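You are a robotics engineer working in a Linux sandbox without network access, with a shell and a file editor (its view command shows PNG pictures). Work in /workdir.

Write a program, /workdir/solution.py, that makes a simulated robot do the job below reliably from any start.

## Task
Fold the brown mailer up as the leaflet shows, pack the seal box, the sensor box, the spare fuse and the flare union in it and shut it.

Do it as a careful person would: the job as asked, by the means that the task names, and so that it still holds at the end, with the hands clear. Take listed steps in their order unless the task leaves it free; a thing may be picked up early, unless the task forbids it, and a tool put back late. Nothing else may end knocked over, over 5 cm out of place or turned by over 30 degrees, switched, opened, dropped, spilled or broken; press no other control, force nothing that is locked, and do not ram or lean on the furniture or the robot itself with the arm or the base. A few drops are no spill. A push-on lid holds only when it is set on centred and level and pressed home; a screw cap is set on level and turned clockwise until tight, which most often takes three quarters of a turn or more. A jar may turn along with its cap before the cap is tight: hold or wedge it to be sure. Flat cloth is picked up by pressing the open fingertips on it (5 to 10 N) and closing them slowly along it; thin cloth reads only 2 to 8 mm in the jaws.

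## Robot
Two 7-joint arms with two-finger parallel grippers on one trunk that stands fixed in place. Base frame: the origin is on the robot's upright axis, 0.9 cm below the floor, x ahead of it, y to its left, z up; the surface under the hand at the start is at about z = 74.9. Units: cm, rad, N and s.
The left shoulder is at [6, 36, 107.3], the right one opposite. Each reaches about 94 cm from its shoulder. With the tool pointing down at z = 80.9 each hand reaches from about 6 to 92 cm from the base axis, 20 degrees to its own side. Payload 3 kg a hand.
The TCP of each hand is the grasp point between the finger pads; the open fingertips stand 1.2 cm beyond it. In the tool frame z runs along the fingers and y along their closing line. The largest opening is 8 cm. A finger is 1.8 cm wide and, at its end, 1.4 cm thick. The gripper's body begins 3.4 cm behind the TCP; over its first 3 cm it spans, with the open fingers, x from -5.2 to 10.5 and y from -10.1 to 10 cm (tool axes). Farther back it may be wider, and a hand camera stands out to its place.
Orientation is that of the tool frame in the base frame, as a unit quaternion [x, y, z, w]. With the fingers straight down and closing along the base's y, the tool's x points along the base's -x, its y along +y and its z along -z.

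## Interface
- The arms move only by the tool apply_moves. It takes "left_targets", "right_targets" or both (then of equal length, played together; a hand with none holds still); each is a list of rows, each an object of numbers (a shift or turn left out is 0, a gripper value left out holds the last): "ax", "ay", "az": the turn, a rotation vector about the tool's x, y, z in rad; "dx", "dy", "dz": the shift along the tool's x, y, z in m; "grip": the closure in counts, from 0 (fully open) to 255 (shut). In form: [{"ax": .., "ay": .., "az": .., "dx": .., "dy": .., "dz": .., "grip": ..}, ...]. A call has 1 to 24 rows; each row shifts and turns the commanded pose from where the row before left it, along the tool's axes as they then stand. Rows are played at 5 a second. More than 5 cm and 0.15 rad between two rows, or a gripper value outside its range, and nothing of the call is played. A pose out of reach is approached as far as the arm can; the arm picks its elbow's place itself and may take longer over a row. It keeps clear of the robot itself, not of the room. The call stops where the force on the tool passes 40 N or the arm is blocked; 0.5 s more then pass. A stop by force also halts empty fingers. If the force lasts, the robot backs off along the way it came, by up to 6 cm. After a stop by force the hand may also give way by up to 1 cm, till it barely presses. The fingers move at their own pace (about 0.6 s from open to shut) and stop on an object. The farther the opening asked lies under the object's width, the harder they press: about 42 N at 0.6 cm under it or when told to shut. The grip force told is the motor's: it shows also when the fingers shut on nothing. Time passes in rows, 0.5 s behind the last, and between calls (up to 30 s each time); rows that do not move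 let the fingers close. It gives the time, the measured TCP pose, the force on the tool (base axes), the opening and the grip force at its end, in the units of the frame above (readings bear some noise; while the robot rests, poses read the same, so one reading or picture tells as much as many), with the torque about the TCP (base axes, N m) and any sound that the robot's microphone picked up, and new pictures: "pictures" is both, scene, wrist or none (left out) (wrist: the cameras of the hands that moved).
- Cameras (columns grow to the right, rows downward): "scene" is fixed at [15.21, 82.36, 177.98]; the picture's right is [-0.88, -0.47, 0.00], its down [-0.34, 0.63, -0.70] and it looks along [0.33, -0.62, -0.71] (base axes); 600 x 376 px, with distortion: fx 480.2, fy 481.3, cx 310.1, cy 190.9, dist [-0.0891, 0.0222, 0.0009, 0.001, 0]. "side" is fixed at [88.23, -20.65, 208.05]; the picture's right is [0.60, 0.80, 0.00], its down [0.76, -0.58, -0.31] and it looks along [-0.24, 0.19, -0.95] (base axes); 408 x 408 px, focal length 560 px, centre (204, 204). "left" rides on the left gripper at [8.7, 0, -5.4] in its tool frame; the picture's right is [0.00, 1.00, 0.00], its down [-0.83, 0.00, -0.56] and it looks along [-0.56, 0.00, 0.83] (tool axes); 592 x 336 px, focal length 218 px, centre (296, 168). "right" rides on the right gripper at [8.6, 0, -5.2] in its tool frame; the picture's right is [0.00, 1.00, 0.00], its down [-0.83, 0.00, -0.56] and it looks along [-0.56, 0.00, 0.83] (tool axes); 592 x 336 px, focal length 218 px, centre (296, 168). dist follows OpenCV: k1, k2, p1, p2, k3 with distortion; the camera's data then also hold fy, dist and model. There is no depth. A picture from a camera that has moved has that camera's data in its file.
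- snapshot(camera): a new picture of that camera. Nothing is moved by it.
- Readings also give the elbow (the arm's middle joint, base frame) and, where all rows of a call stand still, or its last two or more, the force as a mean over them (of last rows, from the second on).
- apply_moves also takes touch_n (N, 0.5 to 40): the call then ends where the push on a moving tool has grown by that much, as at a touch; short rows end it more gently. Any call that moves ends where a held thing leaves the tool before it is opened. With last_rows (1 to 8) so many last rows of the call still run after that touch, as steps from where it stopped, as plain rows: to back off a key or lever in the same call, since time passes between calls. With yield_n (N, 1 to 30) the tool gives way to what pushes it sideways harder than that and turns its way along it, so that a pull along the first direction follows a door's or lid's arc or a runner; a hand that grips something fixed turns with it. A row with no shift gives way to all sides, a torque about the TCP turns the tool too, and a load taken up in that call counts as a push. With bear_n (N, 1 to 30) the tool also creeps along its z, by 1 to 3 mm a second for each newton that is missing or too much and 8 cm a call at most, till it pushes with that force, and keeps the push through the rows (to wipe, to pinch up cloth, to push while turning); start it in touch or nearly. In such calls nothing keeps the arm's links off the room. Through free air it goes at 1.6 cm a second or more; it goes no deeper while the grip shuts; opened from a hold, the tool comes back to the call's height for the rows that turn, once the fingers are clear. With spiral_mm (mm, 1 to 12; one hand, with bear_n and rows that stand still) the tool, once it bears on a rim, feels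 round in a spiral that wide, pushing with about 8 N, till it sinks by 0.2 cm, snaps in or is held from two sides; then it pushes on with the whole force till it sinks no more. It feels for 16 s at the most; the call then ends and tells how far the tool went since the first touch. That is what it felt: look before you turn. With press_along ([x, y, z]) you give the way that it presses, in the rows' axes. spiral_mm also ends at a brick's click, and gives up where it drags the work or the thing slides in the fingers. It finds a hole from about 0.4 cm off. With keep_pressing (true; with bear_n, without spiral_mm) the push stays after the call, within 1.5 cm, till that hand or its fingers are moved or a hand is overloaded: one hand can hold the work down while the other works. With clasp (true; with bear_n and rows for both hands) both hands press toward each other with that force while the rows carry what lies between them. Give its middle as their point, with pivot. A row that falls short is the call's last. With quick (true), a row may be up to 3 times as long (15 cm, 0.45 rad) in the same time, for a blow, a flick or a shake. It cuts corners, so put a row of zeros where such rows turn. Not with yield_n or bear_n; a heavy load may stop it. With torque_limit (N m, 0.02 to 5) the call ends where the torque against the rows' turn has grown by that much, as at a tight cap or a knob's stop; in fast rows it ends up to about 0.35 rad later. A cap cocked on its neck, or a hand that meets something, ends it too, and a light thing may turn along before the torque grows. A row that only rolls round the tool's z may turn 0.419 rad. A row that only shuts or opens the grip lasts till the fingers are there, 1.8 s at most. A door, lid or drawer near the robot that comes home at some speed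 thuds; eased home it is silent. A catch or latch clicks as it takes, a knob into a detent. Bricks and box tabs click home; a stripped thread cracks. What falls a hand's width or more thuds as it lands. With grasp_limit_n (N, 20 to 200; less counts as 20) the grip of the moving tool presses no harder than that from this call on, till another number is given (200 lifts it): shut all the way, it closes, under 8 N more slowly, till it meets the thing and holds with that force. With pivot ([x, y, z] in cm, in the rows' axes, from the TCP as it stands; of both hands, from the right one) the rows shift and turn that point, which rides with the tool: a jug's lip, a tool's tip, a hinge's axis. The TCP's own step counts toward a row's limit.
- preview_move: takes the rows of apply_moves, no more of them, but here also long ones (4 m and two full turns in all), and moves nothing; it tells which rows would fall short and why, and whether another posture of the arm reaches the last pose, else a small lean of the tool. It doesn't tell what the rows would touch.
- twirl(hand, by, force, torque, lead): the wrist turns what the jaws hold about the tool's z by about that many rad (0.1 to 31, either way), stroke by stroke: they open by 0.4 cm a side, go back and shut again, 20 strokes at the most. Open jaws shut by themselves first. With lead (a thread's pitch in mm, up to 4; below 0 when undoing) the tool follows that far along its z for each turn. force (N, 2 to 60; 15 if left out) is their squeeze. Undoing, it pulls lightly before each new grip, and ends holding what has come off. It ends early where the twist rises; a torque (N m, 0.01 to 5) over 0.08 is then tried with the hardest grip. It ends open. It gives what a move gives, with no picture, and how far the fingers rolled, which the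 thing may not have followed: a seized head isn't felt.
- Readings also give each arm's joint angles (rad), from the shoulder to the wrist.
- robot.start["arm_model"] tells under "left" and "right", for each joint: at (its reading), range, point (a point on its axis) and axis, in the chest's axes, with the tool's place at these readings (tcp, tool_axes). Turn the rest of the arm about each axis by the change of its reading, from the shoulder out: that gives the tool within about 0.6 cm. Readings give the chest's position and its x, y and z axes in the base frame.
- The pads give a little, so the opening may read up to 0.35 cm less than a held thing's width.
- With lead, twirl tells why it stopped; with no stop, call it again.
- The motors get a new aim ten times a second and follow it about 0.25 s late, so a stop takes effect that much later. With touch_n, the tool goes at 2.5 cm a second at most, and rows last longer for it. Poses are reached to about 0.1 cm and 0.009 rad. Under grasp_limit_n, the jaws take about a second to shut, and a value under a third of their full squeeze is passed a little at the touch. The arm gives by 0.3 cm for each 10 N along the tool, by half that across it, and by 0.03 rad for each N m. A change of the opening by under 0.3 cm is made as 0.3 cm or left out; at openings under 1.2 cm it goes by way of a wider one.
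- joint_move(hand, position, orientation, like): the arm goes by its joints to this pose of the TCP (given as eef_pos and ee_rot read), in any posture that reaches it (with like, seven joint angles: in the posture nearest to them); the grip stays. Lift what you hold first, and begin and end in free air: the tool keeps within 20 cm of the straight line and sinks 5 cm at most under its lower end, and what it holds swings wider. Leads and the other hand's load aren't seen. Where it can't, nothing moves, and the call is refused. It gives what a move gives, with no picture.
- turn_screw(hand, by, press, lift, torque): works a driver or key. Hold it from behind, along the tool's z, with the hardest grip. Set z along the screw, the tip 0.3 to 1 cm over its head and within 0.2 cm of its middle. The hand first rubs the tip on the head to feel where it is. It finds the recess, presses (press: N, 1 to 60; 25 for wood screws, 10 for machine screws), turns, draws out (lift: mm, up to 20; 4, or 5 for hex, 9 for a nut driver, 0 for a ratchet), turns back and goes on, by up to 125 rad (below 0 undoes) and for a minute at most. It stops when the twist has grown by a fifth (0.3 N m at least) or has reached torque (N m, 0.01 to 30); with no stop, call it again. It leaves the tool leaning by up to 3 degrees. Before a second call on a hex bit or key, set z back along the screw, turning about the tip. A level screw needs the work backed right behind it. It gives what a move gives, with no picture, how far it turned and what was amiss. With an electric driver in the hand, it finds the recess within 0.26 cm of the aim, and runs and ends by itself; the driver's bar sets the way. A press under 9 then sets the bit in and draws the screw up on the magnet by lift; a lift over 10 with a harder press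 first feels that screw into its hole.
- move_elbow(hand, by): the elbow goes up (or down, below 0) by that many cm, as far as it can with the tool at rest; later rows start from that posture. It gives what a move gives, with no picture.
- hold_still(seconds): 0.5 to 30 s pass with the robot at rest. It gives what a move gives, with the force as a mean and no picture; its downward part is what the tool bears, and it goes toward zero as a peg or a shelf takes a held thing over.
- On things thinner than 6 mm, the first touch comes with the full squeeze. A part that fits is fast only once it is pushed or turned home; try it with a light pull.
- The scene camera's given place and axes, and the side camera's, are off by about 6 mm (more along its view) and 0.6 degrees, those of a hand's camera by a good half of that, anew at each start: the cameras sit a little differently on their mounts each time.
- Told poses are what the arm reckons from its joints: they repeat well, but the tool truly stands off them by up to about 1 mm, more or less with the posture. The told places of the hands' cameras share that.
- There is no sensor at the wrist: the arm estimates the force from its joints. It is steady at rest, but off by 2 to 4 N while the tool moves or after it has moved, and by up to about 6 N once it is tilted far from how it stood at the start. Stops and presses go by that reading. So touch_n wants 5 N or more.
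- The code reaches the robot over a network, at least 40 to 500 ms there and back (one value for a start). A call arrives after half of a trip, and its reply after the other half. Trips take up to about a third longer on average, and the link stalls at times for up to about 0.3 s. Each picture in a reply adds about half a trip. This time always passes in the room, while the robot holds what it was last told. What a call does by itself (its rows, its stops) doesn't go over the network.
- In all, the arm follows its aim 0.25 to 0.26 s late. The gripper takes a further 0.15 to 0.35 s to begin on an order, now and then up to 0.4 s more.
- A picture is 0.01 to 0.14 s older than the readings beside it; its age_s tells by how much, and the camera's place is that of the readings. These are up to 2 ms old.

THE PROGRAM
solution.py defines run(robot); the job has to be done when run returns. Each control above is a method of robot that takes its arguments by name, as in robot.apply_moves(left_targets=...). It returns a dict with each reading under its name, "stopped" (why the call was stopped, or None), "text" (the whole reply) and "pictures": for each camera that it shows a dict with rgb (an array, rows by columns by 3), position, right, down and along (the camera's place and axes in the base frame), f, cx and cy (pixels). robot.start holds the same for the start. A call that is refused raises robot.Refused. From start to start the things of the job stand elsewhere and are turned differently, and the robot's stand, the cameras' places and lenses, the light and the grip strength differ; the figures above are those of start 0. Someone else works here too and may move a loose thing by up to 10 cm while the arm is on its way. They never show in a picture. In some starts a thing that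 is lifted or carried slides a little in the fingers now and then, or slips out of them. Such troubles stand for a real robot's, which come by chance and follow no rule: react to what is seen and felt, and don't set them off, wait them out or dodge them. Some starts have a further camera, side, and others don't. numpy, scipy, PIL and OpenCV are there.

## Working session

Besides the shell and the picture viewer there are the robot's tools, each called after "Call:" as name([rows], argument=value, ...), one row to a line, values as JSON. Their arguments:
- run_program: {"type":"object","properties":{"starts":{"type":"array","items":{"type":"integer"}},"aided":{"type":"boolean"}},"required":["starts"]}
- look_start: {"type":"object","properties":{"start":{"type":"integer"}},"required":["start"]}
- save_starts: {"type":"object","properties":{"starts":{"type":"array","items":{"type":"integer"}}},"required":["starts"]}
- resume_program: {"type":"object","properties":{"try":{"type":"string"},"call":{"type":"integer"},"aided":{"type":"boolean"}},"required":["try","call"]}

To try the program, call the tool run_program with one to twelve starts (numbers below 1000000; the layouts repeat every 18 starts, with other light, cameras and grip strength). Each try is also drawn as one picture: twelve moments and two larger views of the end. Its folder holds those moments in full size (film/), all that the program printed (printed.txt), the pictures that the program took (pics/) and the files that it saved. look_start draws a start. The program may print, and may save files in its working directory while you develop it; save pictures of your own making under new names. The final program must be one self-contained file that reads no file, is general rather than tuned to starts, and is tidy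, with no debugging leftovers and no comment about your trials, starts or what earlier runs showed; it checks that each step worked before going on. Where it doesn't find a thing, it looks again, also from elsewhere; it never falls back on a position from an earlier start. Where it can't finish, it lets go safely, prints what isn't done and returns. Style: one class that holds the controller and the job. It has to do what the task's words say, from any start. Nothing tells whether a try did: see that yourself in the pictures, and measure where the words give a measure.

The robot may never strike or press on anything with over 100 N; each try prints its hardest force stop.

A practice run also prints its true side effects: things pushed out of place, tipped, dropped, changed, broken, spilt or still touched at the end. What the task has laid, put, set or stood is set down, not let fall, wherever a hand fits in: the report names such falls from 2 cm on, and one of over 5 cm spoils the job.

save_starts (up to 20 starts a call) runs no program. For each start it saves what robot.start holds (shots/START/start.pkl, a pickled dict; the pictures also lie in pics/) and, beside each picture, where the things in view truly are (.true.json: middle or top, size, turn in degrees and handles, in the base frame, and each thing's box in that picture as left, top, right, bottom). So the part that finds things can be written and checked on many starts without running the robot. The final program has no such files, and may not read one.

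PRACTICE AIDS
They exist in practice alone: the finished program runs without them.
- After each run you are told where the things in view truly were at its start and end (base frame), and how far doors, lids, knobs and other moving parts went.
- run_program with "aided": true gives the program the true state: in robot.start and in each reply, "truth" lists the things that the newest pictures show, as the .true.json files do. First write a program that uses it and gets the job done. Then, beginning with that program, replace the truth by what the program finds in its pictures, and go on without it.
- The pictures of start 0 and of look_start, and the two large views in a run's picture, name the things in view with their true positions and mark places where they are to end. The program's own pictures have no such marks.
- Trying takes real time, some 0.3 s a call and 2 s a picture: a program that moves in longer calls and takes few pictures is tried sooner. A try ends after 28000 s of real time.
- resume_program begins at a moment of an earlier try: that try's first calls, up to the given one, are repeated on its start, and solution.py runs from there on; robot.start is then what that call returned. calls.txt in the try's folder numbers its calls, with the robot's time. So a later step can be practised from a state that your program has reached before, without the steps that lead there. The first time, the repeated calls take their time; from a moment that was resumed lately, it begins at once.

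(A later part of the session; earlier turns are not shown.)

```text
truly, parts that move: brown mailer left lid wing turns from 90 (shut) to 0 (open) degrees: 0 at the start, 0 to 172 on the way, 97 at the end; brown mailer right front ear turns from 90 (shut) to 0 (open) degrees: -0 at the start, -67 to 151 on the way, 89.5 at the end; brown mailer left back ear turns from 90 (shut) to 0 (open) degrees: 0 at the start, -54.6 to 153.2 on the way, 89.5 at the end; brown mailer front wall turns from 90 (shut) to 0 (open) degrees: 0 at the start, 0 to 157.4 on the way, 89.4 at the end; brown mailer right outer wall turns from 90 (shut) to 0 (open) degrees: -0 at the start, -0 to 90.4 on the way, 89.6 at the end; brown mailer left inner wall turns from 90 (shut) to 0 (open) degrees: 0 at the start, 0 to 105.8 on the way, 90 at the end; brown mailer right wall top turns from 90 (shut) to 0 (open) degrees: 0 at the start, 0 to 83.1 on the way, 82.2 at the end; brown mailer left wall top turns from 90 (shut) to 0 (open) degrees: 0 at the start, -0.2 to 99.4 on the way, 89.3 at the end
The mailer is folded, packed and shut.

start 138: the program ran to its end; ended at 1005 s after 456 calls; force stops 0; side effects: none; picture: runs/043_start138/film.png
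truly, at the start (base frame, cm): brown mailer middle [59.4, 4.0, 73.4], turned 39.0 degrees; seal box middle [38.7, 41.5, 74.2], turned -63.0 degrees; brown mailer inside top [59.1, 4.3, 73.5], turned 39.0 degrees; sensor box middle [56.6, 41.2, 74.2], turned 92.0 degrees; spare fuse middle [40.3, -27.5, 74.4], turned 116.0 degrees; flare union middle [62.9, -18.4, 74.2], turned 102.0 degrees; brown mailer tuck flap middle [43.4, 23.4, 73.4], turned to -0.0 degrees (shut 90.0, open 0.0); brown mailer right lid wing middle [56.9, 24.1, 73.4], turned to 0.0 degrees (shut 90.0, open 0.0); brown mailer lid middle [48.5, 17.1, 73.4], turned to -0.0 degrees (shut 90.0, open 0.0); brown mailer right back ear middle [63.2, 18.1, 73.4], turned to 0.0 degrees (shut 90.0, open 0.0); brown mailer back wall middle [53.9, 10.6, 73.4], turned to -0.0 degrees (shut 90.0, open 0.0); brown mailer left lid wing middle [40.1, 10.3, 73.4], turned to 0.0 degrees (shut 90.0, open 0.0); brown mailer left front ear middle [55.5, -10.2, 73.4], turned to -0.0 degrees (shut 90.0, open 0.0); brown mailer front wall middle [64.8, -2.6, 73.4], turned to 0.0 degrees (shut 90.0, open 0.0); brown mailer left back ear middle [44.7, 2.9, 73.4], turned to 0.0 degrees (shut 90.0, open 0.0); brown mailer right outer wall middle [69.2, 12.1, 73.4], turned to -0.0 degrees (shut 90.0, open 0.0)
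truly, at the end (base frame, cm): brown mailer middle [54.7, 0.7, 73.4], turned -90.0 degrees; brown mailer inside top [55.1, 0.7, 73.5], turned -90.0 degrees; sensor box middle [55.1, -1.8, 74.5], turned 179.0 degrees; spare fuse middle [55.4, 2.2, 74.7], turned -180.0 degrees; flare union middle [55.3, -5.4, 74.5], turned 180.0 degrees; brown mailer left wall top middle [54.7, 10.2, 79.3], turned to 88.5 degrees (shut 90.0, open 0.0); brown mailer right wall top middle [54.7, -8.8, 79.3], turned to 88.1 degrees (shut 90.0, open 0.0); brown mailer left outer wall middle [54.7, 10.6, 76.4], turned to 89.5 degrees (shut 90.0, open 0.0); brown mailer left lid wing middle [54.7, 9.2, 76.9], turned to 95.3 degrees (shut 90.0, open 0.0); brown mailer right outer wall middle [54.7, -9.2, 76.4], turned to 89.5 degrees (shut 90.0, open 0.0); brown mailer left inner wall middle [54.7, 9.8, 76.4], turned to 90.8 degrees (shut 90.0, open 0.0); brown mailer left front ear middle [51.5, 10.2, 76.3], turned to 89.5 degrees (shut 90.0, open 0.0); brown mailer right lid wing middle [54.7, -7.8, 76.9], turned to 95.1 degrees (shut 90.0, open 0.0); brown mailer right inner wall middle [54.7, -8.4, 76.4], turned to 91.2 degrees (shut 90.0, open 0.0); brown mailer right front ear middle [51.5, -8.8, 76.3], turned to 89.5 degrees (shut 90.0, open 0.0); brown mailer left back ear middle [57.8, 10.2, 76.2], turned to 89.5 degrees (shut 90.0, open 0.0)
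truly, parts that move: brown mailer tuck flap turns from 90 (shut) to 0 (open) degrees: -0 at the start, -2.7 to 111.6 on the way, 88.4 at the end; brown mailer right lid wing turns from 90 (shut) to 0 (open) degrees: 0 at the start, 0 to 172 on the way, 95.1 at the end; brown mailer lid turns from 90 (shut) to 0 (open) degrees: -0 at the start, -40 to 91.2 on the way, 91.2 at the end; brown mailer right back ear turns from 90 (shut) to 0 (open) degrees: 0 at the start, -53.1 to 151.4 on the way, 89.5 at the end; brown mailer back wall turns from 90 (shut) to 0 (open) degrees: -0 at the start, -0 to 154.4 on the way, 91.2 at the end; brown mailer left lid wing turns from 90 (shut) to 0 (open) degrees: 0 at the start, 0 to 172 on the way, 95.3 at the end; brown mailer left front ear turns from 90 (shut) to 0 (open) degrees: -0 at the start, -63.4 to 149.4 on the way, 89.5 at the end; brown mailer front wall turns from 90 (shut) to 0 (open) degrees: 0 at the start, 0 to 157 on the way, 89.2 at the end
The mailer is folded, packed and shut.

start 140: the program ran to its end; ended at 1150 s after 488 calls; force stops 0; side effects: none; picture: runs/043_start140/film.png
truly, at the start (base frame, cm): brown mailer middle [67.0, -4.6, 75.1], turned -21.0 degrees; seal box middle [61.7, 34.0, 75.9], turned -10.0 degrees; brown mailer inside top [67.1, -4.3, 75.2], turned -21.0 degrees; sensor box middle [76.8, 30.2, 75.8], turned 28.0 degrees; spare fuse middle [66.8, -31.6, 76.1], turned -37.0 degrees; flare union middle [53.6, -28.2, 75.8], turned 49.0 degrees; brown mailer left lid wing middle [62.8, 15.2, 75.1], turned to 0.0 degrees (shut 90.0, open 0.0); brown mailer left back ear middle [58.7, 7.5, 75.1], turned to 0.0 degrees (shut 90.0, open 0.0);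 brown mailer front wall middle [64.0, -12.7, 75.1], turned to 0.0 degrees (shut 90.0, open 0.0); brown mailer left inner wall middle [48.9, 2.1, 75.1], turned to 0.0 degrees (shut 90.0, open 0.0); brown mailer left wall top middle [51.9, 1.0, 75.1], turned to 0.0 degrees (shut 90.0, open 0.0); brown mailer right front ear middle [75.2, -16.8, 75.1], turned to -0.0 degrees (shut 90.0, open 0.0); brown mailer left outer wall middle [55.0, -0.2, 75.1], turned to -0.0 degrees (shut 90.0, open 0.0); brown mailer left front ear middle [52.8, -8.4, 75.1], turned to -0.0 degrees (shut 90.0, open 0.0); brown mailer lid middle [73.0, 11.3, 75.1], turned to -0.0 degrees (shut 90.0, open 0.0); brown mailer back wall middle [70.0, 3.4, 75.1], turned to -0.0 degrees (shut 90.0, open 0.0)
truly, at the end (base frame, cm): brown mailer middle [54.8, 0.1, 75.1], turned -90.0 degrees; seal box middle [55.3, 5.3, 76.2], turned 0.0 degrees; brown mailer inside top [55.2, 0.1, 75.2], turned -90.0 degrees; sensor box middle [55.2, -2.5, 76.1], turned 0.0 degrees; spare fuse middle [55.3, 1.2, 76.4], turned 1.0 degrees; flare union middle [55.4, -6.1, 76.1], turned 1.0 degrees; brown mailer right wall top middle [54.8, -9.5, 81.0], turned to 87.9 degrees (shut 90.0, open 0.0); brown mailer left wall top middle [54.8, 9.6, 81.0], turned to 87.6 degrees (shut 90.0, open 0.0); brown mailer right outer wall middle [54.8, -9.8, 78.0], turned to 89.5 degrees (shut 90.0, open 0.0); brown mailer left outer wall middle [54.8, 9.9, 78.0], turned to 89.5 degrees (shut 90.0, open 0.0); brown mailer right lid wing middle [54.8, -8.4, 78.6], turned to 95.7 degrees (shut 90.0, open 0.0); brown mailer left lid wing middle [54.8, 8.5, 78.6], turned to 96.8 degrees (shut 90.0, open 0.0); brown mailer right inner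 wall middle [54.8, -9.1, 78.1], turned to 91.4 degrees (shut 90.0, open 0.0); brown mailer right front ear middle [51.6, -9.5, 77.9], turned to 89.5 degrees (shut 90.0, open 0.0); brown mailer left inner wall middle [54.8, 9.2, 78.1], turned to 91.7 degrees (shut 90.0, open 0.0); brown mailer left front ear middle [51.6, 9.6, 77.9], turned to 89.5 degrees (shut 90.0, open 0.0)
truly, parts that move: brown mailer left lid wing turns from 90 (shut) to 0 (open) degrees: 0 at the start, 0 to 172 on the way, 96.8 at the end; brown mailer left back ear turns from 90 (shut) to 0 (open) degrees: 0 at the start, -51.2 to 154.2 on the way, 89.5 at the end; brown mailer front wall turns from 90 (shut) to 0 (open) degrees: 0 at the start, -0.1 to 157.2 on the way, 89.3 at the end; brown mailer left inner wall turns from 90 (shut) to 0 (open) degrees: 0 at the start, 0 to 109.3 on the way, 91.7 at the end; brown mailer left wall top turns from 90 (shut) to 0 (open) degrees: 0 at the start, -0.2 to 99.1 on the way, 87.6 at the end; brown mailer right front ear turns from 90 (shut) to 0 (open) degrees: -0 at the start, -66.5 to 149.8 on the way, 89.5 at the end; brown mailer left outer wall turns from 90 (shut) to 0 (open) degrees: -0 at the start, -0 to 90.4 on the way, 89.5 at the end; brown mailer left front ear turns from 90 (shut) to 0 (open) degrees: -0 at the start, -63.6 to 149.2 on the way, 89.5 at the end
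While trying to clear the table: the seal box is not in the fingers
The mailer is folded, packed and shut.

start 141: the program ran to its end; ended at 904 s after 433 calls; force stops 0; side effects: none; picture: runs/043_start141/film.png
truly, at the start (base frame, cm): brown mailer middle [55.8, 0.0, 73.3], turned -130.0 degrees; seal box middle [56.6, 26.6, 74.0], turned 91.0 degrees; brown mailer inside top [56.1, -0.2, 73.5], turned -130.0 degrees; sensor box middle [76.9, 28.3, 74.0], turned 139.0 degrees; spare fuse middle [46.3, -31.1, 74.4], turned -119.0 degrees; flare union middle [67.2, -38.1, 74.2], turned -117.0 degrees; brown mailer right lid wing middle [62.0, -19.3, 73.3], turned to 0.0 degrees (shut 90.0, open 0.0); brown mailer right back ear middle [54.6, -14.6, 73.3], turned to 0.0 degrees (shut 90.0, open 0.0); brown mailer tuck flap middle [75.1, -16.1, 73.3], turned to -0.0 degrees (shut 90.0, open 0.0); brown mailer lid middle [68.9, -10.9, 73.3], turned to -0.0 degrees (shut 90.0, open 0.0); brown mailer right inner wall middle [43.4, -14.7, 73.3], turned to 0.0 degrees (shut 90.0, open 0.0); brown mailer right wall top middle [45.5, -12.3, 73.3], turned to 0.0 degrees (shut 90.0, open 0.0); brown mailer left front ear middle [57.1, 14.7, 73.3], turned to -0.0 degrees (shut 90.0, open 0.0); brown mailer right outer wall middle [47.6, -9.8, 73.3], turned to -0.0 degrees (shut 90.0, open 0.0); brown mailer back wall middle [62.4, -5.5, 73.3], turned to -0.0 degrees (shut 90.0, open 0.0); brown mailer left wall top middle [66.2, 12.4, 73.3], turned to 0.0 degrees (shut 90.0, open 0.0)
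truly, at the end (base frame, cm): brown mailer middle [54.6, -0.9, 73.3], turned -89.0 degrees; seal box middle [55.1, 4.4, 74.3], turned -179.0 degrees; brown mailer inside top [55.0, -0.9, 73.5], turned -89.0 degrees; sensor box middle [55.1, -4.1, 74.3], turned -179.0 degrees; spare fuse middle [55.0, -0.2, 74.7], turned -179.0 degrees; flare union middle [55.1, -7.5, 74.5], turned -178.0 degrees; brown mailer right wall top middle [54.7, -10.4, 79.2], turned to 88.0 degrees (shut 90.0, open 0.0); brown mailer left wall top middle [54.5, 8.6, 79.2], turned to 88.2 degrees (shut 90.0, open 0.0); brown mailer right outer wall middle [54.7, -10.7, 76.3], turned to 89.5 degrees (shut 90.0, open 0.0); brown mailer right lid wing middle [54.7, -9.4, 76.8], turned to 95.9 degrees (shut 90.0, open 0.0); brown mailer right inner wall middle [54.7, -10.0, 76.3], turned to 91.3 degrees (shut 90.0, open 0.0); brown mailer right front ear middle [51.5, -10.4, 76.2], turned to 89.5 degrees (shut 90.0, open 0.0); brown mailer left outer wall middle [54.5, 9.0, 76.3], turned to 89.5 degrees (shut 90.0, open 0.0); brown mailer right back ear middle [57.8, -10.4, 76.1], turned to 89.5 degrees (shut 90.0, open 0.0); brown mailer left lid wing middle [54.5, 7.6, 76.8], turned to 97.1 degrees (shut 90.0, open 0.0); brown mailer left inner wall middle [54.5, 8.3, 76.3], turned to 91.1 degrees (shut 90.0, open 0.0)
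truly, parts that move: brown mailer right lid wing turns from 90 (shut) to 0 (open) degrees: 0 at the start, 0 to 172 on the way, 95.9 at the end; brown mailer right back ear turns from 90 (shut) to 0 (open) degrees: 0 at the start, -51.7 to 149.8 on the way, 89.5 at the end; brown mailer tuck flap turns from 90 (shut) to 0 (open) degrees: -0 at the start, -2.6 to 110.3 on the way, 88.4 at the end; brown mailer lid turns from 90 (shut) to 0 (open) degrees: -0 at the start, -39.3 to 91.2 on the way, 91.1 at the end; brown mailer right inner wall turns from 90 (shut) to 0 (open) degrees: 0 at the start, -0.1 to 110.3 on the way, 91.3 at the end; brown mailer right wall top turns from 90 (shut) to 0 (open) degrees: 0 at the start, -0.1 to 99.2 on the way, 88 at the end; brown mailer left front ear turns from 90 (shut) to 0 (open) degrees: -0 at the start, -63.6 to 151.9 on the way, 89.5 at the end; brown mailer right outer wall turns from 90 (shut) to 0 (open) degrees: -0 at the start, -0 to 90.4 on the way, 89.5 at the end
While trying to clear the table: the seal box is not in the fingers
The mailer is folded, packed and shut.

start 142: the program ran to its end; ended at 915 s after 464 calls; force stops 0; side effects: none; picture: runs/043_start142/film.png
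truly, at the start (base frame, cm): brown mailer middle [57.0, 19.2, 73.7], turned -134.0 degrees; seal box middle [46.0, 37.6, 74.4], turned -149.0 degrees; brown mailer inside top [57.3, 19.0, 73.8], turned -134.0 degrees; sensor box middle [41.5, 49.0, 74.5], turned 46.0 degrees; spare fuse middle [79.2, -9.0, 74.7], turned 109.0 degrees; flare union middle [68.9, -9.9, 74.5], turned 175.0 degrees; brown mailer left front ear middle [59.3, 33.7, 73.7], turned to -0.0 degrees (shut 90.0, open 0.0); brown mailer front wall middle [50.8, 25.2, 73.7], turned to 0.0 degrees (shut 90.0, open 0.0); brown mailer right inner wall middle [43.6, 5.4, 73.7], turned to 0.0 degrees (shut 90.0, open 0.0); brown mailer right back ear middle [54.8, 4.7, 73.7], turned to 0.0 degrees (shut 90.0, open 0.0); brown mailer right wall top middle [45.8, 7.7, 73.7], turned to 0.0 degrees (shut 90.0, open 0.0); brown mailer right lid wing middle [61.8, -0.5, 73.7], turned to 0.0 degrees (shut 90.0, open 0.0); brown mailer right outer wall middle [48.1, 10.0, 73.7], turned to -0.0 degrees (shut 90.0, open 0.0); brown mailer right front ear middle [42.6, 16.5, 73.7], turned to -0.0 degrees (shut 90.0, open 0.0); brown mailer left outer wall middle [65.9, 28.4, 73.7], turned to -0.0 degrees (shut 90.0, open 0.0); brown mailer left wall top middle [68.2, 30.8, 73.7], turned to 0.0 degrees (shut 90.0, open 0.0)
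truly, at the end (base frame, cm): brown mailer middle [54.9, 3.8, 73.7], turned -90.0 degrees; seal box middle [55.6, 8.9, 74.7], turned 179.0 degrees; brown mailer inside top [55.3, 3.8, 73.8], turned -90.0 degrees; spare fuse middle [55.1, 4.5, 75.0], turned 180.0 degrees; flare union middle [55.5, -2.6, 74.8], turned -179.0 degrees; brown mailer left wall top middle [55.0, 13.3, 79.6], turned to 88.6 degrees (shut 90.0, open 0.0); brown mailer right wall top middle [54.9, -5.7, 79.6], turned to 87.9 degrees (shut 90.0, open 0.0); brown mailer left outer wall middle [55.0, 13.7, 76.6], turned to 89.5 degrees (shut 90.0, open 0.0); brown mailer left lid wing middle [55.1, 12.3, 77.2], turned to 95.5 degrees (shut 90.0, open 0.0); brown mailer left inner wall middle [55.0, 13.0, 76.7], turned to 90.7 degrees (shut 90.0, open 0.0); brown mailer left front ear middle [51.8, 13.3, 76.5], turned to 89.5 degrees (shut 90.0, open 0.0); brown mailer left back ear middle [58.1, 13.3, 76.4], turned to 89.5 degrees (shut 90.0, open 0.0); brown mailer right outer wall middle [54.9, -6.0, 76.6], turned to 89.5 degrees (shut 90.0, open 0.0); brown mailer right lid wing middle [55.0, -4.7, 77.2], turned to 95.0 degrees (shut 90.0, open 0.0); brown mailer right inner wall middle [54.9, -5.3, 76.7], turned to 91.4 degrees (shut 90.0, open 0.0); brown mailer right front ear middle [51.7, -5.7, 76.5], turned to 89.5 degrees (shut 90.0, open 0.0)
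truly, parts that move: brown mailer left front ear turns from 90 (shut) to 0 (open) degrees: -0 at the start, -63.2 to 149.4 on the way, 89.5 at the end; brown mailer front wall turns from 90 (shut) to 0 (open) degrees: 0 at the start, 0 to 157.2 on the way, 89.5 at the end; brown mailer right inner wall turns from 90 (shut) to 0 (open) degrees: 0 at the start, 0 to 110.2 on the way, 91.4 at the end; brown mailer right back ear turns from 90 (shut) to 0 (open) degrees: 0 at the start, -53.2 to 152.1 on the way, 89.5 at the end; brown mailer right wall top turns from 90 (shut) to 0 (open) degrees: 0 at the start, 0 to 99.1 on the way, 87.9 at the end; brown mailer right lid wing turns from 90 (shut) to 0 (open) degrees: 0 at the start, 0 to 172 on the way, 95 at the end; brown mailer right outer wall turns from 90 (shut) to 0 (open) degrees: -0 at the start, -0 to 90.4 on the way, 89.5 at the end; brown mailer right front ear turns from 90 (shut) to 0 (open) degrees: -0 at the start, -66.6 to 150.1 on the way, 89.5 at the end
While trying to pack the parts: the seal box is not in the fingers
While trying to pack the parts: stopped in row 11 (left hand): the held thing left the tool; the commanded pose is now the measured one
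The mailer is folded, packed and shut.

start 143: the program ran to its end; ended at 828 s after 430 calls; force stops 0; side effects: none; picture: runs/043_start143/film.png
truly, at the start (base frame, cm): brown mailer middle [60.6, 22.9, 74.2], turned -161.0 degrees; seal box middle [54.7, 40.6, 75.1], turned -85.0 degrees; brown mailer inside top [60.7, 22.5, 74.4], turned -161.0 degrees; sensor box middle [62.7, 41.7, 75.0], turned 33.0 degrees; spare fuse middle [57.2, -11.4, 75.3], turned 165.0 degrees; flare union middle [80.9, 1.7, 75.1], turned -177.0 degrees; brown mailer tuck flap middle [68.6, -0.9, 74.2], turned to -0.0 degrees (shut 90.0, open 0.0); brown mailer lid middle [66.0, 6.7, 74.2], turned to -0.0 degrees (shut 90.0, open 0.0); brown mailer right lid wing middle [55.7, 3.2, 74.2], turned to 0.0 degrees (shut 90.0, open 0.0); brown mailer back wall middle [63.3, 14.7, 74.2], turned to -0.0 degrees (shut 90.0, open 0.0); brown mailer left lid wing middle [76.3, 10.1, 74.2], turned to 0.0 degrees (shut 90.0, open 0.0); brown mailer right back ear middle [51.9, 11.1, 74.2], turned to 0.0 degrees (shut 90.0, open 0.0); brown mailer front wall middle [57.8, 31.0, 74.2], turned to 0.0 degrees (shut 90.0, open 0.0); brown mailer right front ear middle [46.5, 27.1, 74.2], turned to -0.0 degrees (shut 90.0, open 0.0); brown mailer left back ear middle [74.6, 18.7, 74.2], turned to 0.0 degrees (shut 90.0, open 0.0); brown mailer left front ear middle [69.2, 34.7, 74.2], turned to -0.0 degrees (shut 90.0, open 0.0)
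truly, at the end (base frame, cm): brown mailer middle [54.7, 4.0, 74.2], turned -90.0 degrees; seal box middle [55.2, 9.4, 75.4], turned 0.0 degrees; brown mailer inside top [55.1, 4.0, 74.4], turned -90.0 degrees; sensor box middle [55.1, 1.0, 75.3], turned -1.0 degrees; spare fuse middle [55.0, 4.8, 75.6], turned 180.0 degrees; flare union middle [55.1, -2.2, 75.4], turned -179.0 degrees; brown mailer left wall top middle [54.8, 13.5, 80.2], turned to 87.8 degrees (shut 90.0, open 0.0); brown mailer right wall top middle [54.6, -5.5, 80.2], turned to 89.3 degrees (shut 90.0, open 0.0); brown mailer left outer wall middle [54.8, 13.9, 77.2], turned to 89.5 degrees (shut 90.0, open 0.0); brown mailer left lid wing middle [54.8, 12.5, 77.8], turned to 95.3 degrees (shut 90.0, open 0.0); brown mailer left inner wall middle [54.8, 13.1, 77.3], turned to 91.5 degrees (shut 90.0, open 0.0); brown mailer left front ear middle [51.6, 13.5, 77.1], turned to 89.5 degrees (shut 90.0, open 0.0); brown mailer left back ear middle [57.9, 13.5, 77.0], turned to 89.5 degrees (shut 90.0, open 0.0); brown mailer right outer wall middle [54.6, -5.9, 77.2], turned to 89.5 degrees (shut 90.0, open 0.0); brown mailer right lid wing middle [54.7, -4.5, 77.8], turned to 96.1 degrees (shut 90.0, open 0.0); brown mailer right inner wall middle [54.6, -5.1, 77.3], turned to 90.0 degrees (shut 90.0, open 0.0)
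truly, parts that move: brown mailer tuck flap turns from 90 (shut) to 0 (open) degrees: -0 at the start, -2.7 to 106.7 on the way, 88.2 at the end; brown mailer lid turns from 90 (shut) to 0 (open) degrees: -0 at the start, -40.5 to 91.3 on the way, 91.3 at the end; brown mailer right lid wing turns from 90 (shut) to 0 (open) degrees: 0 at the start, 0 to 172 on the way, 96.1 at the end; brown mailer back wall turns from 90 (shut) to 0 (open) degrees: -0 at the start, -0 to 154.3 on the way, 91.1 at the end; brown mailer left lid wing turns from 90 (shut) to 0 (open) degrees: 0 at the start, 0 to 172 on the way, 95.3 at the end; brown mailer right back ear turns from 90 (shut) to 0 (open) degrees: 0 at the start, -52.7 to 149.9 on the way, 89.5 at the end; brown mailer front wall turns from 90 (shut) to 0 (open) degrees: 0 at the start, 0 to 156.7 on the way, 89.3 at the end; brown mailer right front ear turns from 90 (shut) to 0 (open) degrees: -0 at the start, -64.7 to 152.4 on the way, 89.5 at the end
The mailer is folded, packed and shut.

start 144: the program ran to its end; ended at 900 s after 444 calls; force stops 0; side effects: none; picture: runs/043_start144/film.png
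truly, at the start (base frame, cm): brown mailer middle [43.8, -5.4, 75.0], turned -80.0 degrees; seal box middle [59.6, 18.1, 75.8], turned 28.0 degrees; brown mailer inside top [44.2, -5.3, 75.2], turned -80.0 degrees; sensor box middle [56.8, 30.5, 75.8], turned -178.0 degrees; spare fuse middle [64.4, -35.0, 76.1], turned -64.0 degrees; flare union middle [60.7, -22.6, 75.8], turned 119.0 degrees; brown mailer left lid wing middle [58.9, 8.2, 75.0], turned to 0.0 degrees (shut 90.0, open 0.0); brown mailer right inner wall middle [47.1, -24.4, 75.0], turned to 0.0 degrees (shut 90.0, open 0.0); brown mailer right back ear middle [54.2, -15.8, 75.0], turned to 0.0 degrees (shut 90.0, open 0.0); brown mailer left back ear middle [50.1, 7.8, 75.0], turned to 0.0 degrees (shut 90.0, open 0.0); brown mailer right wall top middle [46.5, -21.3, 75.0], turned to 0.0 degrees (shut 90.0, open 0.0); brown mailer right lid wing middle [62.5, -13.2, 75.0], turned to 0.0 degrees (shut 90.0, open 0.0); brown mailer right outer wall middle [46.0, -18.0, 75.0], turned to -0.0 degrees (shut 90.0, open 0.0); brown mailer left inner wall middle [40.6, 13.6, 75.0], turned to 0.0 degrees (shut 90.0, open 0.0); brown mailer left wall top middle [41.1, 10.5, 75.0], turned to 0.0 degrees (shut 90.0, open 0.0); brown mailer lid middle [60.6, -2.5, 75.0], turned to -0.0 degrees (shut 90.0, open 0.0)
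truly, at the end (base frame, cm): brown mailer middle [54.7, -1.0, 75.0], turned -90.0 degrees; seal box middle [55.2, 4.4, 76.1], turned 0.0 degrees; brown mailer inside top [55.1, -1.0, 75.2], turned -90.0 degrees; sensor box middle [55.1, -3.8, 76.1], turned -179.0 degrees; flare union middle [55.2, -6.9, 76.2], turned -178.0 degrees; brown mailer right wall top middle [54.8, -10.5, 80.9], turned to 88.8 degrees (shut 90.0, open 0.0); brown mailer left wall top middle [54.7, 8.6, 80.9], turned to 87.8 degrees (shut 90.0, open 0.0); brown mailer right outer wall middle [54.8, -10.8, 78.0], turned to 89.5 degrees (shut 90.0, open 0.0); brown mailer right lid wing middle [54.8, -9.5, 78.5], turned to 95.4 degrees (shut 90.0, open 0.0); brown mailer right inner wall middle [54.8, -10.1, 78.0], turned to 90.5 degrees (shut 90.0, open 0.0); brown mailer right front ear middle [51.6, -10.5, 77.9], turned to 89.5 degrees (shut 90.0, open 0.0); brown mailer left outer wall middle [54.7, 8.9, 78.0], turned to 89.5 degrees (shut 90.0, open 0.0); brown mailer right back ear middle [57.9, -10.5, 77.8], turned to 89.5 degrees (shut 90.0, open 0.0); brown mailer left lid wing middle [54.7, 7.5, 78.5], turned to 96.0 degrees (shut 90.0, open 0.0); brown mailer left inner wall middle [54.7, 8.2, 78.1], turned to 91.5 degrees (shut 90.0, open 0.0); brown mailer left front ear middle [51.5, 8.5, 77.9], turned to 89.5 degrees (shut 90.0, open 0.0)
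truly, parts that move: brown mailer left lid wing turns from 90 (shut) to 0 (open) degrees: 0 at the start, 0 to 172 on the way, 96 at the end; brown mailer right inner wall turns from 90 (shut) to 0 (open) degrees: 0 at the start, 0 to 106.1 on the way, 90.5 at the end; brown mailer right back ear turns from 90 (shut) to 0 (open) degrees: 0 at the start, -53 to 150.7 on the way, 89.5 at the end; brown mailer left back ear turns from 90 (shut) to 0 (open) degrees: 0 at the start, -53 to 154.9 on the way, 89.5 at the end; brown mailer right wall top turns from 90 (shut) to 0 (open) degrees: 0 at the start, 0 to 99.1 on the way, 88.8 at the end; brown mailer right lid wing turns from 90 (shut) to 0 (open) degrees: 0 at the start, 0 to 172 on the way, 95.4 at the end; brown mailer right outer wall turns from 90 (shut) to 0 (open) degrees: -0 at the start, -0 to 90.4 on the way, 89.5 at the end; brown mailer left inner wall turns from 90 (shut) to 0 (open) degrees: 0 at the start, 0 to 110.3 on the way, 91.5 at the end
The mailer is folded, packed and shut.

start 146: the program ran to its end; ended at 1000 s after 476 calls; force stops 0; side effects: none; picture: runs/043_start146/film.png
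truly, at the start (base frame, cm): brown mailer middle [65.0, 10.3, 74.9], turned 62.0 degrees; seal box middle [47.2, 38.8, 75.7], turned -83.0 degrees; brown mailer inside top [64.6, 10.4, 75.1], turned 62.0 degrees; sensor box middle [66.3, 49.9, 75.7], turned -21.0 degrees; spare fuse middle [65.0, -21.3, 76.0], turned 27.0 degrees; flare union middle [42.9, -22.8, 75.7], turned -54.0 degrees; brown mailer tuck flap middle [42.7, 21.9, 74.9], turned to -0.0 degrees (shut 90.0, open 0.0); brown mailer left inner wall middle [56.0, -6.9, 74.9], turned to 0.0 degrees (shut 90.0, open 0.0); brown mailer right lid wing middle [54.8, 27.8, 74.9], turned to 0.0 degrees (shut 90.0, open 0.0); brown mailer left wall top middle [57.5, -4.0, 74.9], turned to 0.0 degrees (shut 90.0, open 0.0); brown mailer lid middle [49.9, 18.2, 74.9], turned to -0.0 degrees (shut 90.0, open 0.0); brown mailer left outer wall middle [59.0, -1.1, 74.9], turned to -0.0 degrees (shut 90.0, open 0.0); brown mailer left front ear middle [66.9, -4.3, 74.9], turned to -0.0 degrees (shut 90.0, open 0.0); brown mailer left back ear middle [51.9, 3.6, 74.9], turned to 0.0 degrees (shut 90.0, open 0.0); brown mailer right back ear middle [63.0, 24.8, 74.9], turned to 0.0 degrees (shut 90.0, open 0.0); brown mailer left lid wing middle [44.7, 8.6, 74.9], turned to 0.0 degrees (shut 90.0, open 0.0)
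truly, at the end (base frame, cm): brown mailer middle [55.0, 1.1, 74.9], turned -90.0 degrees; seal box middle [55.3, 6.4, 76.0], turned 0.0 degrees; brown mailer inside top [55.4, 1.1, 75.1], turned -90.0 degrees; sensor box middle [55.5, -1.7, 76.0], turned 1.0 degrees; flare union middle [55.6, -5.0, 76.0], turned 1.0 degrees; brown mailer left wall top middle [55.0, 10.6, 80.9], turned to 88.4 degrees (shut 90.0, open 0.0); brown mailer right wall top middle [55.1, -8.4, 80.9], turned to 88.0 degrees (shut 90.0, open 0.0); brown mailer left outer wall middle [55.0, 11.0, 77.9], turned to 89.5 degrees (shut 90.0, open 0.0); brown mailer left lid wing middle [55.1, 9.6, 78.5], turned to 95.7 degrees (shut 90.0, open 0.0); brown mailer left inner wall middle [55.0, 10.2, 78.0], turned to 90.9 degrees (shut 90.0, open 0.0); brown mailer left front ear middle [51.8, 10.6, 77.8], turned to 89.5 degrees (shut 90.0, open 0.0); brown mailer right outer wall middle [55.1, -8.7, 77.9], turned to 89.5 degrees (shut 90.0, open 0.0); brown mailer left back ear middle [58.1, 10.6, 77.7], turned to 89.5 degrees (shut 90.0, open 0.0); brown mailer right lid wing middle [55.1, -7.4, 78.5], turned to 95.5 degrees (shut 90.0, open 0.0); brown mailer right inner wall middle [55.1, -8.0, 78.0], turned to 91.3 degrees (shut 90.0, open 0.0); brown mailer right front ear middle [51.9, -8.4, 77.8], turned to 89.5 degrees (shut 90.0, open 0.0)
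truly, parts that move: brown mailer tuck flap turns from 90 (shut) to 0 (open) degrees: -0 at the start, -2.7 to 109.2 on the way, 88.4 at the end; brown mailer left inner wall turns from 90 (shut) to 0 (open) degrees: 0 at the start, 0 to 109.9 on the way, 90.9 at the end; brown mailer right lid wing turns from 90 (shut) to 0 (open) degrees: 0 at the start, -0.8 to 172 on the way, 95.5 at the end; brown mailer left wall top turns from 90 (shut) to 0 (open) degrees: 0 at the start, -0.2 to 99.3 on the way, 88.4 at the end; brown mailer lid turns from 90 (shut) to 0 (open) degrees: -0 at the start, -40.5 to 91.2 on the way, 91.2 at the end; brown mailer left outer wall turns from 90 (shut) to 0 (open) degrees: -0 at the start, -0 to 90.4 on the way, 89.5 at the end; brown mailer left front ear turns from 90 (shut) to 0 (open) degrees: -0 at the start, -64.5 to 151.1 on the way, 89.5 at the end; brown mailer left back ear turns from 90 (shut) to 0 (open) degrees: 0 at the start, -54.2 to 154.9 on the way, 89.5 at the end
While trying to pack the parts: stopped in row 11 (left hand): the held thing left the tool; the commanded pose is now the measured one
The mailer is folded, packed and shut.

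start 151: the program ran to its end; ended at 847 s after 445 calls; force stops 1, the hardest at 40 N; side effects: none; picture: runs/043_start151/film.png
truly, at the start (base frame, cm): brown mailer middle [53.3, 0.8, 73.7], turned -75.0 degrees; seal box middle [58.1, 32.6, 74.5], turned 14.0 degrees; brown mailer inside top [53.7, 0.9, 73.9], turned -75.0 degrees; sensor box middle [64.9, 44.1, 74.4], turned -123.0 degrees; spare fuse middle [67.1, -41.2, 74.8], turned 86.0 degrees; flare union middle [59.8, -28.4, 74.6], turned -56.0 degrees; brown mailer right inner wall middle [58.2, -17.9, 73.7], turned to 0.0 degrees (shut 90.0, open 0.0); brown mailer left inner wall middle [48.4, 19.4, 73.7], turned to 0.0 degrees (shut 90.0, open 0.0); brown mailer right wall top middle [57.4, -14.8, 73.7], turned to 0.0 degrees (shut 90.0, open 0.0); brown mailer left wall top middle [49.2, 16.3, 73.7], turned to 0.0 degrees (shut 90.0, open 0.0); brown mailer left back ear middle [58.4, 14.5, 73.7], turned to 0.0 degrees (shut 90.0, open 0.0); brown mailer left outer wall middle [50.0, 13.1, 73.7], turned to -0.0 degrees (shut 90.0, open 0.0); brown mailer right outer wall middle [56.5, -11.6, 73.7], turned to -0.0 degrees (shut 90.0, open 0.0); brown mailer right back ear middle [64.5, -8.7, 73.7], turned to 0.0 degrees (shut 90.0, open 0.0); brown mailer left lid wing middle [67.1, 15.6, 73.7], turned to 0.0 degrees (shut 90.0, open 0.0); brown mailer right front ear middle [48.2, -13.0, 73.7], turned to -0.0 degrees (shut 90.0, open 0.0)
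truly, at the end (base frame, cm): brown mailer middle [54.7, -0.3, 73.7], turned -90.0 degrees; seal box middle [55.0, 4.7, 74.8], turned -1.0 degrees; brown mailer inside top [55.1, -0.3, 73.9], turned -90.0 degrees; sensor box middle [55.0, -3.7, 74.7], turned -180.0 degrees; spare fuse middle [55.6, 0.3, 75.1], turned 0.0 degrees; flare union middle [55.2, -6.8, 74.9], turned 1.0 degrees; brown mailer right wall top middle [54.7, -9.9, 79.6], turned to 88.1 degrees (shut 90.0, open 0.0); brown mailer left wall top middle [54.7, 9.2, 79.6], turned to 89.2 degrees (shut 90.0, open 0.0); brown mailer right outer wall middle [54.7, -10.2, 76.7], turned to 89.5 degrees (shut 90.0, open 0.0); brown mailer left outer wall middle [54.7, 9.5, 76.7], turned to 89.5 degrees (shut 90.0, open 0.0); brown mailer right lid wing middle [54.7, -8.8, 77.2], turned to 96.1 degrees (shut 90.0, open 0.0); brown mailer right inner wall middle [54.7, -9.5, 76.8], turned to 91.2 degrees (shut 90.0, open 0.0); brown mailer right front ear middle [51.5, -9.8, 76.6], turned to 89.5 degrees (shut 90.0, open 0.0); brown mailer left lid wing middle [54.7, 8.2, 77.2], turned to 95.5 degrees (shut 90.0, open 0.0); brown mailer left inner wall middle [54.7, 8.8, 76.7], turned to 90.2 degrees (shut 90.0, open 0.0); brown mailer left front ear middle [51.5, 9.2, 76.6], turned to 89.5 degrees (shut 90.0, open 0.0)
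truly, parts that move: brown mailer right inner wall turns from 90 (shut) to 0 (open) degrees: 0 at the start, -0.1 to 110.3 on the way, 91.2 at the end; brown mailer left inner wall turns from 90 (shut) to 0 (open) degrees: 0 at the start, 0 to 103.6 on the way, 90.2 at the end; brown mailer right wall top turns from 90 (shut) to 0 (open) degrees: 0 at the start, -0.1 to 99.2 on the way, 88.1 at the end; brown mailer left wall top turns from 90 (shut) to 0 (open) degrees: 0 at the start, -0.2 to 99 on the way, 89.2 at the end; brown mailer left back ear turns from 90 (shut) to 0 (open) degrees: 0 at the start, -53.1 to 155.6 on the way, 89.5 at the end; brown mailer left outer wall turns from 90 (shut) to 0 (open) degrees: -0 at the start, -0 to 90.4 on the way, 89.5 at the end; brown mailer right outer wall turns from 90 (shut) to 0 (open) degrees: -0 at the start, -0 to 90.4 on the way, 89.5 at the end; brown mailer right back ear turns from 90 (shut) to 0 (open) degrees: 0 at the start, -53.1 to 149.6 on the way, 89.5 at the end
While trying to pack the parts: stopped in row 6 (left hand): the held thing left the tool; the commanded pose is now the measured one
The mailer is folded, packed and shut.

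start 157: the program ran to its end; ended at 971 s after 456 calls; force stops 0; side effects: none; picture: runs/043_start157/film.png
truly, at the start (base frame, cm): brown mailer middle [58.5, 11.3, 73.8], turned 62.0 degrees; seal box middle [57.6, 36.4, 74.4], turned -107.0 degrees; brown mailer inside top [58.2, 11.5, 73.9], turned 62.0 degrees; sensor box middle [39.4, 39.3, 74.5], turned 120.0 degrees; spare fuse middle [44.2, -9.9, 74.8], turned 155.0 degrees; flare union middle [62.7, -12.3, 74.6], turned -22.0 degrees; brown mailer right lid wing middle [48.4, 28.9, 73.8], turned to 0.0 degrees (shut 90.0, open 0.0); brown mailer right back ear middle [56.6, 25.9, 73.8], turned to 0.0 degrees (shut 90.0, open 0.0); brown mailer left front ear middle [60.4, -3.2, 73.8], turned to -0.0 degrees (shut 90.0, open 0.0); brown mailer right inner wall middle [67.5, 28.4, 73.8], turned to 0.0 degrees (shut 90.0, open 0.0); brown mailer right wall top middle [66.0, 25.6, 73.8], turned to 0.0 degrees (shut 90.0, open 0.0); brown mailer left inner wall middle [49.5, -5.8, 73.8], turned to 0.0 degrees (shut 90.0, open 0.0); brown mailer left wall top middle [51.0, -2.9, 73.8], turned to 0.0 degrees (shut 90.0, open 0.0); brown mailer right outer wall middle [64.5, 22.7, 73.8], turned to -0.0 degrees (shut 90.0, open 0.0); brown mailer left outer wall middle [52.5, 0.0, 73.8], turned to -0.0 degrees (shut 90.0, open 0.0); brown mailer tuck flap middle [36.3, 23.0, 73.8], turned to -0.0 degrees (shut 90.0, open 0.0)
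truly, at the end (base frame, cm): brown mailer middle [54.4, 1.6, 73.8], turned -91.0 degrees; seal box middle [55.2, 6.8, 74.7], turned 179.0 degrees; brown mailer inside top [54.8, 1.6, 73.9], turned -91.0 degrees; sensor box middle [54.8, -1.0, 74.8], turned 178.0 degrees; spare fuse middle [55.0, 3.0, 75.1], turned 179.0 degrees; flare union middle [54.7, -4.5, 74.9], turned -1.0 degrees; brown mailer left wall top middle [54.6, 11.1, 79.7], turned to 89.1 degrees (shut 90.0, open 0.0); brown mailer right wall top middle [54.2, -7.9, 79.7], turned to 88.0 degrees (shut 90.0, open 0.0); brown mailer left outer wall middle [54.6, 11.4, 76.7], turned to 89.5 degrees (shut 90.0, open 0.0); brown mailer left lid wing middle [54.6, 10.0, 77.3], turned to 96.4 degrees (shut 90.0, open 0.0); brown mailer left front ear middle [51.4, 11.2, 76.6], turned to 89.5 degrees (shut 90.0, open 0.0); brown mailer left inner wall middle [54.5, 10.7, 76.8], turned to 90.2 degrees (shut 90.0, open 0.0); brown mailer right outer wall middle [54.2, -8.3, 76.7], turned to 89.5 degrees (shut 90.0, open 0.0); brown mailer left back ear middle [57.7, 11.0, 76.5], turned to 89.5 degrees (shut 90.0, open 0.0); brown mailer right lid wing middle [54.3, -6.9, 77.3], turned to 95.5 degrees (shut 90.0, open 0.0); brown mailer right inner wall middle [54.2, -7.6, 76.8], turned to 91.3 degrees (shut 90.0, open 0.0)
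truly, parts that move: brown mailer right lid wing turns from 90 (shut) to 0 (open) degrees: 0 at the start, 0 to 172 on the way, 95.5 at the end; brown mailer right back ear turns from 90 (shut) to 0 (open) degrees: 0 at the start, -53.3 to 150.5 on the way, 89.5 at the end; brown mailer left front ear turns from 90 (shut) to 0 (open) degrees: -0 at the start, -63.3 to 150.5 on the way, 89.5 at the end; brown mailer right inner wall turns from 90 (shut) to 0 (open) degrees: 0 at the start, 0 to 109.9 on the way, 91.3 at the end; brown mailer right wall top turns from 90 (shut) to 0 (open) degrees: 0 at the start, -0.1 to 99.1 on the way, 88 at the end; brown mailer left inner wall turns from 90 (shut) to 0 (open) degrees: 0 at the start, 0 to 104.6 on the way, 90.2 at the end; brown mailer left wall top turns from 90 (shut) to 0 (open) degrees: 0 at the start, -0.3 to 99.2 on the way, 89.1 at the end; brown mailer right outer wall turns from 90 (shut) to 0 (open) degrees: -0 at the start, -0 to 90.4 on the way, 89.5 at the end
The mailer is folded, packed and shut.
```

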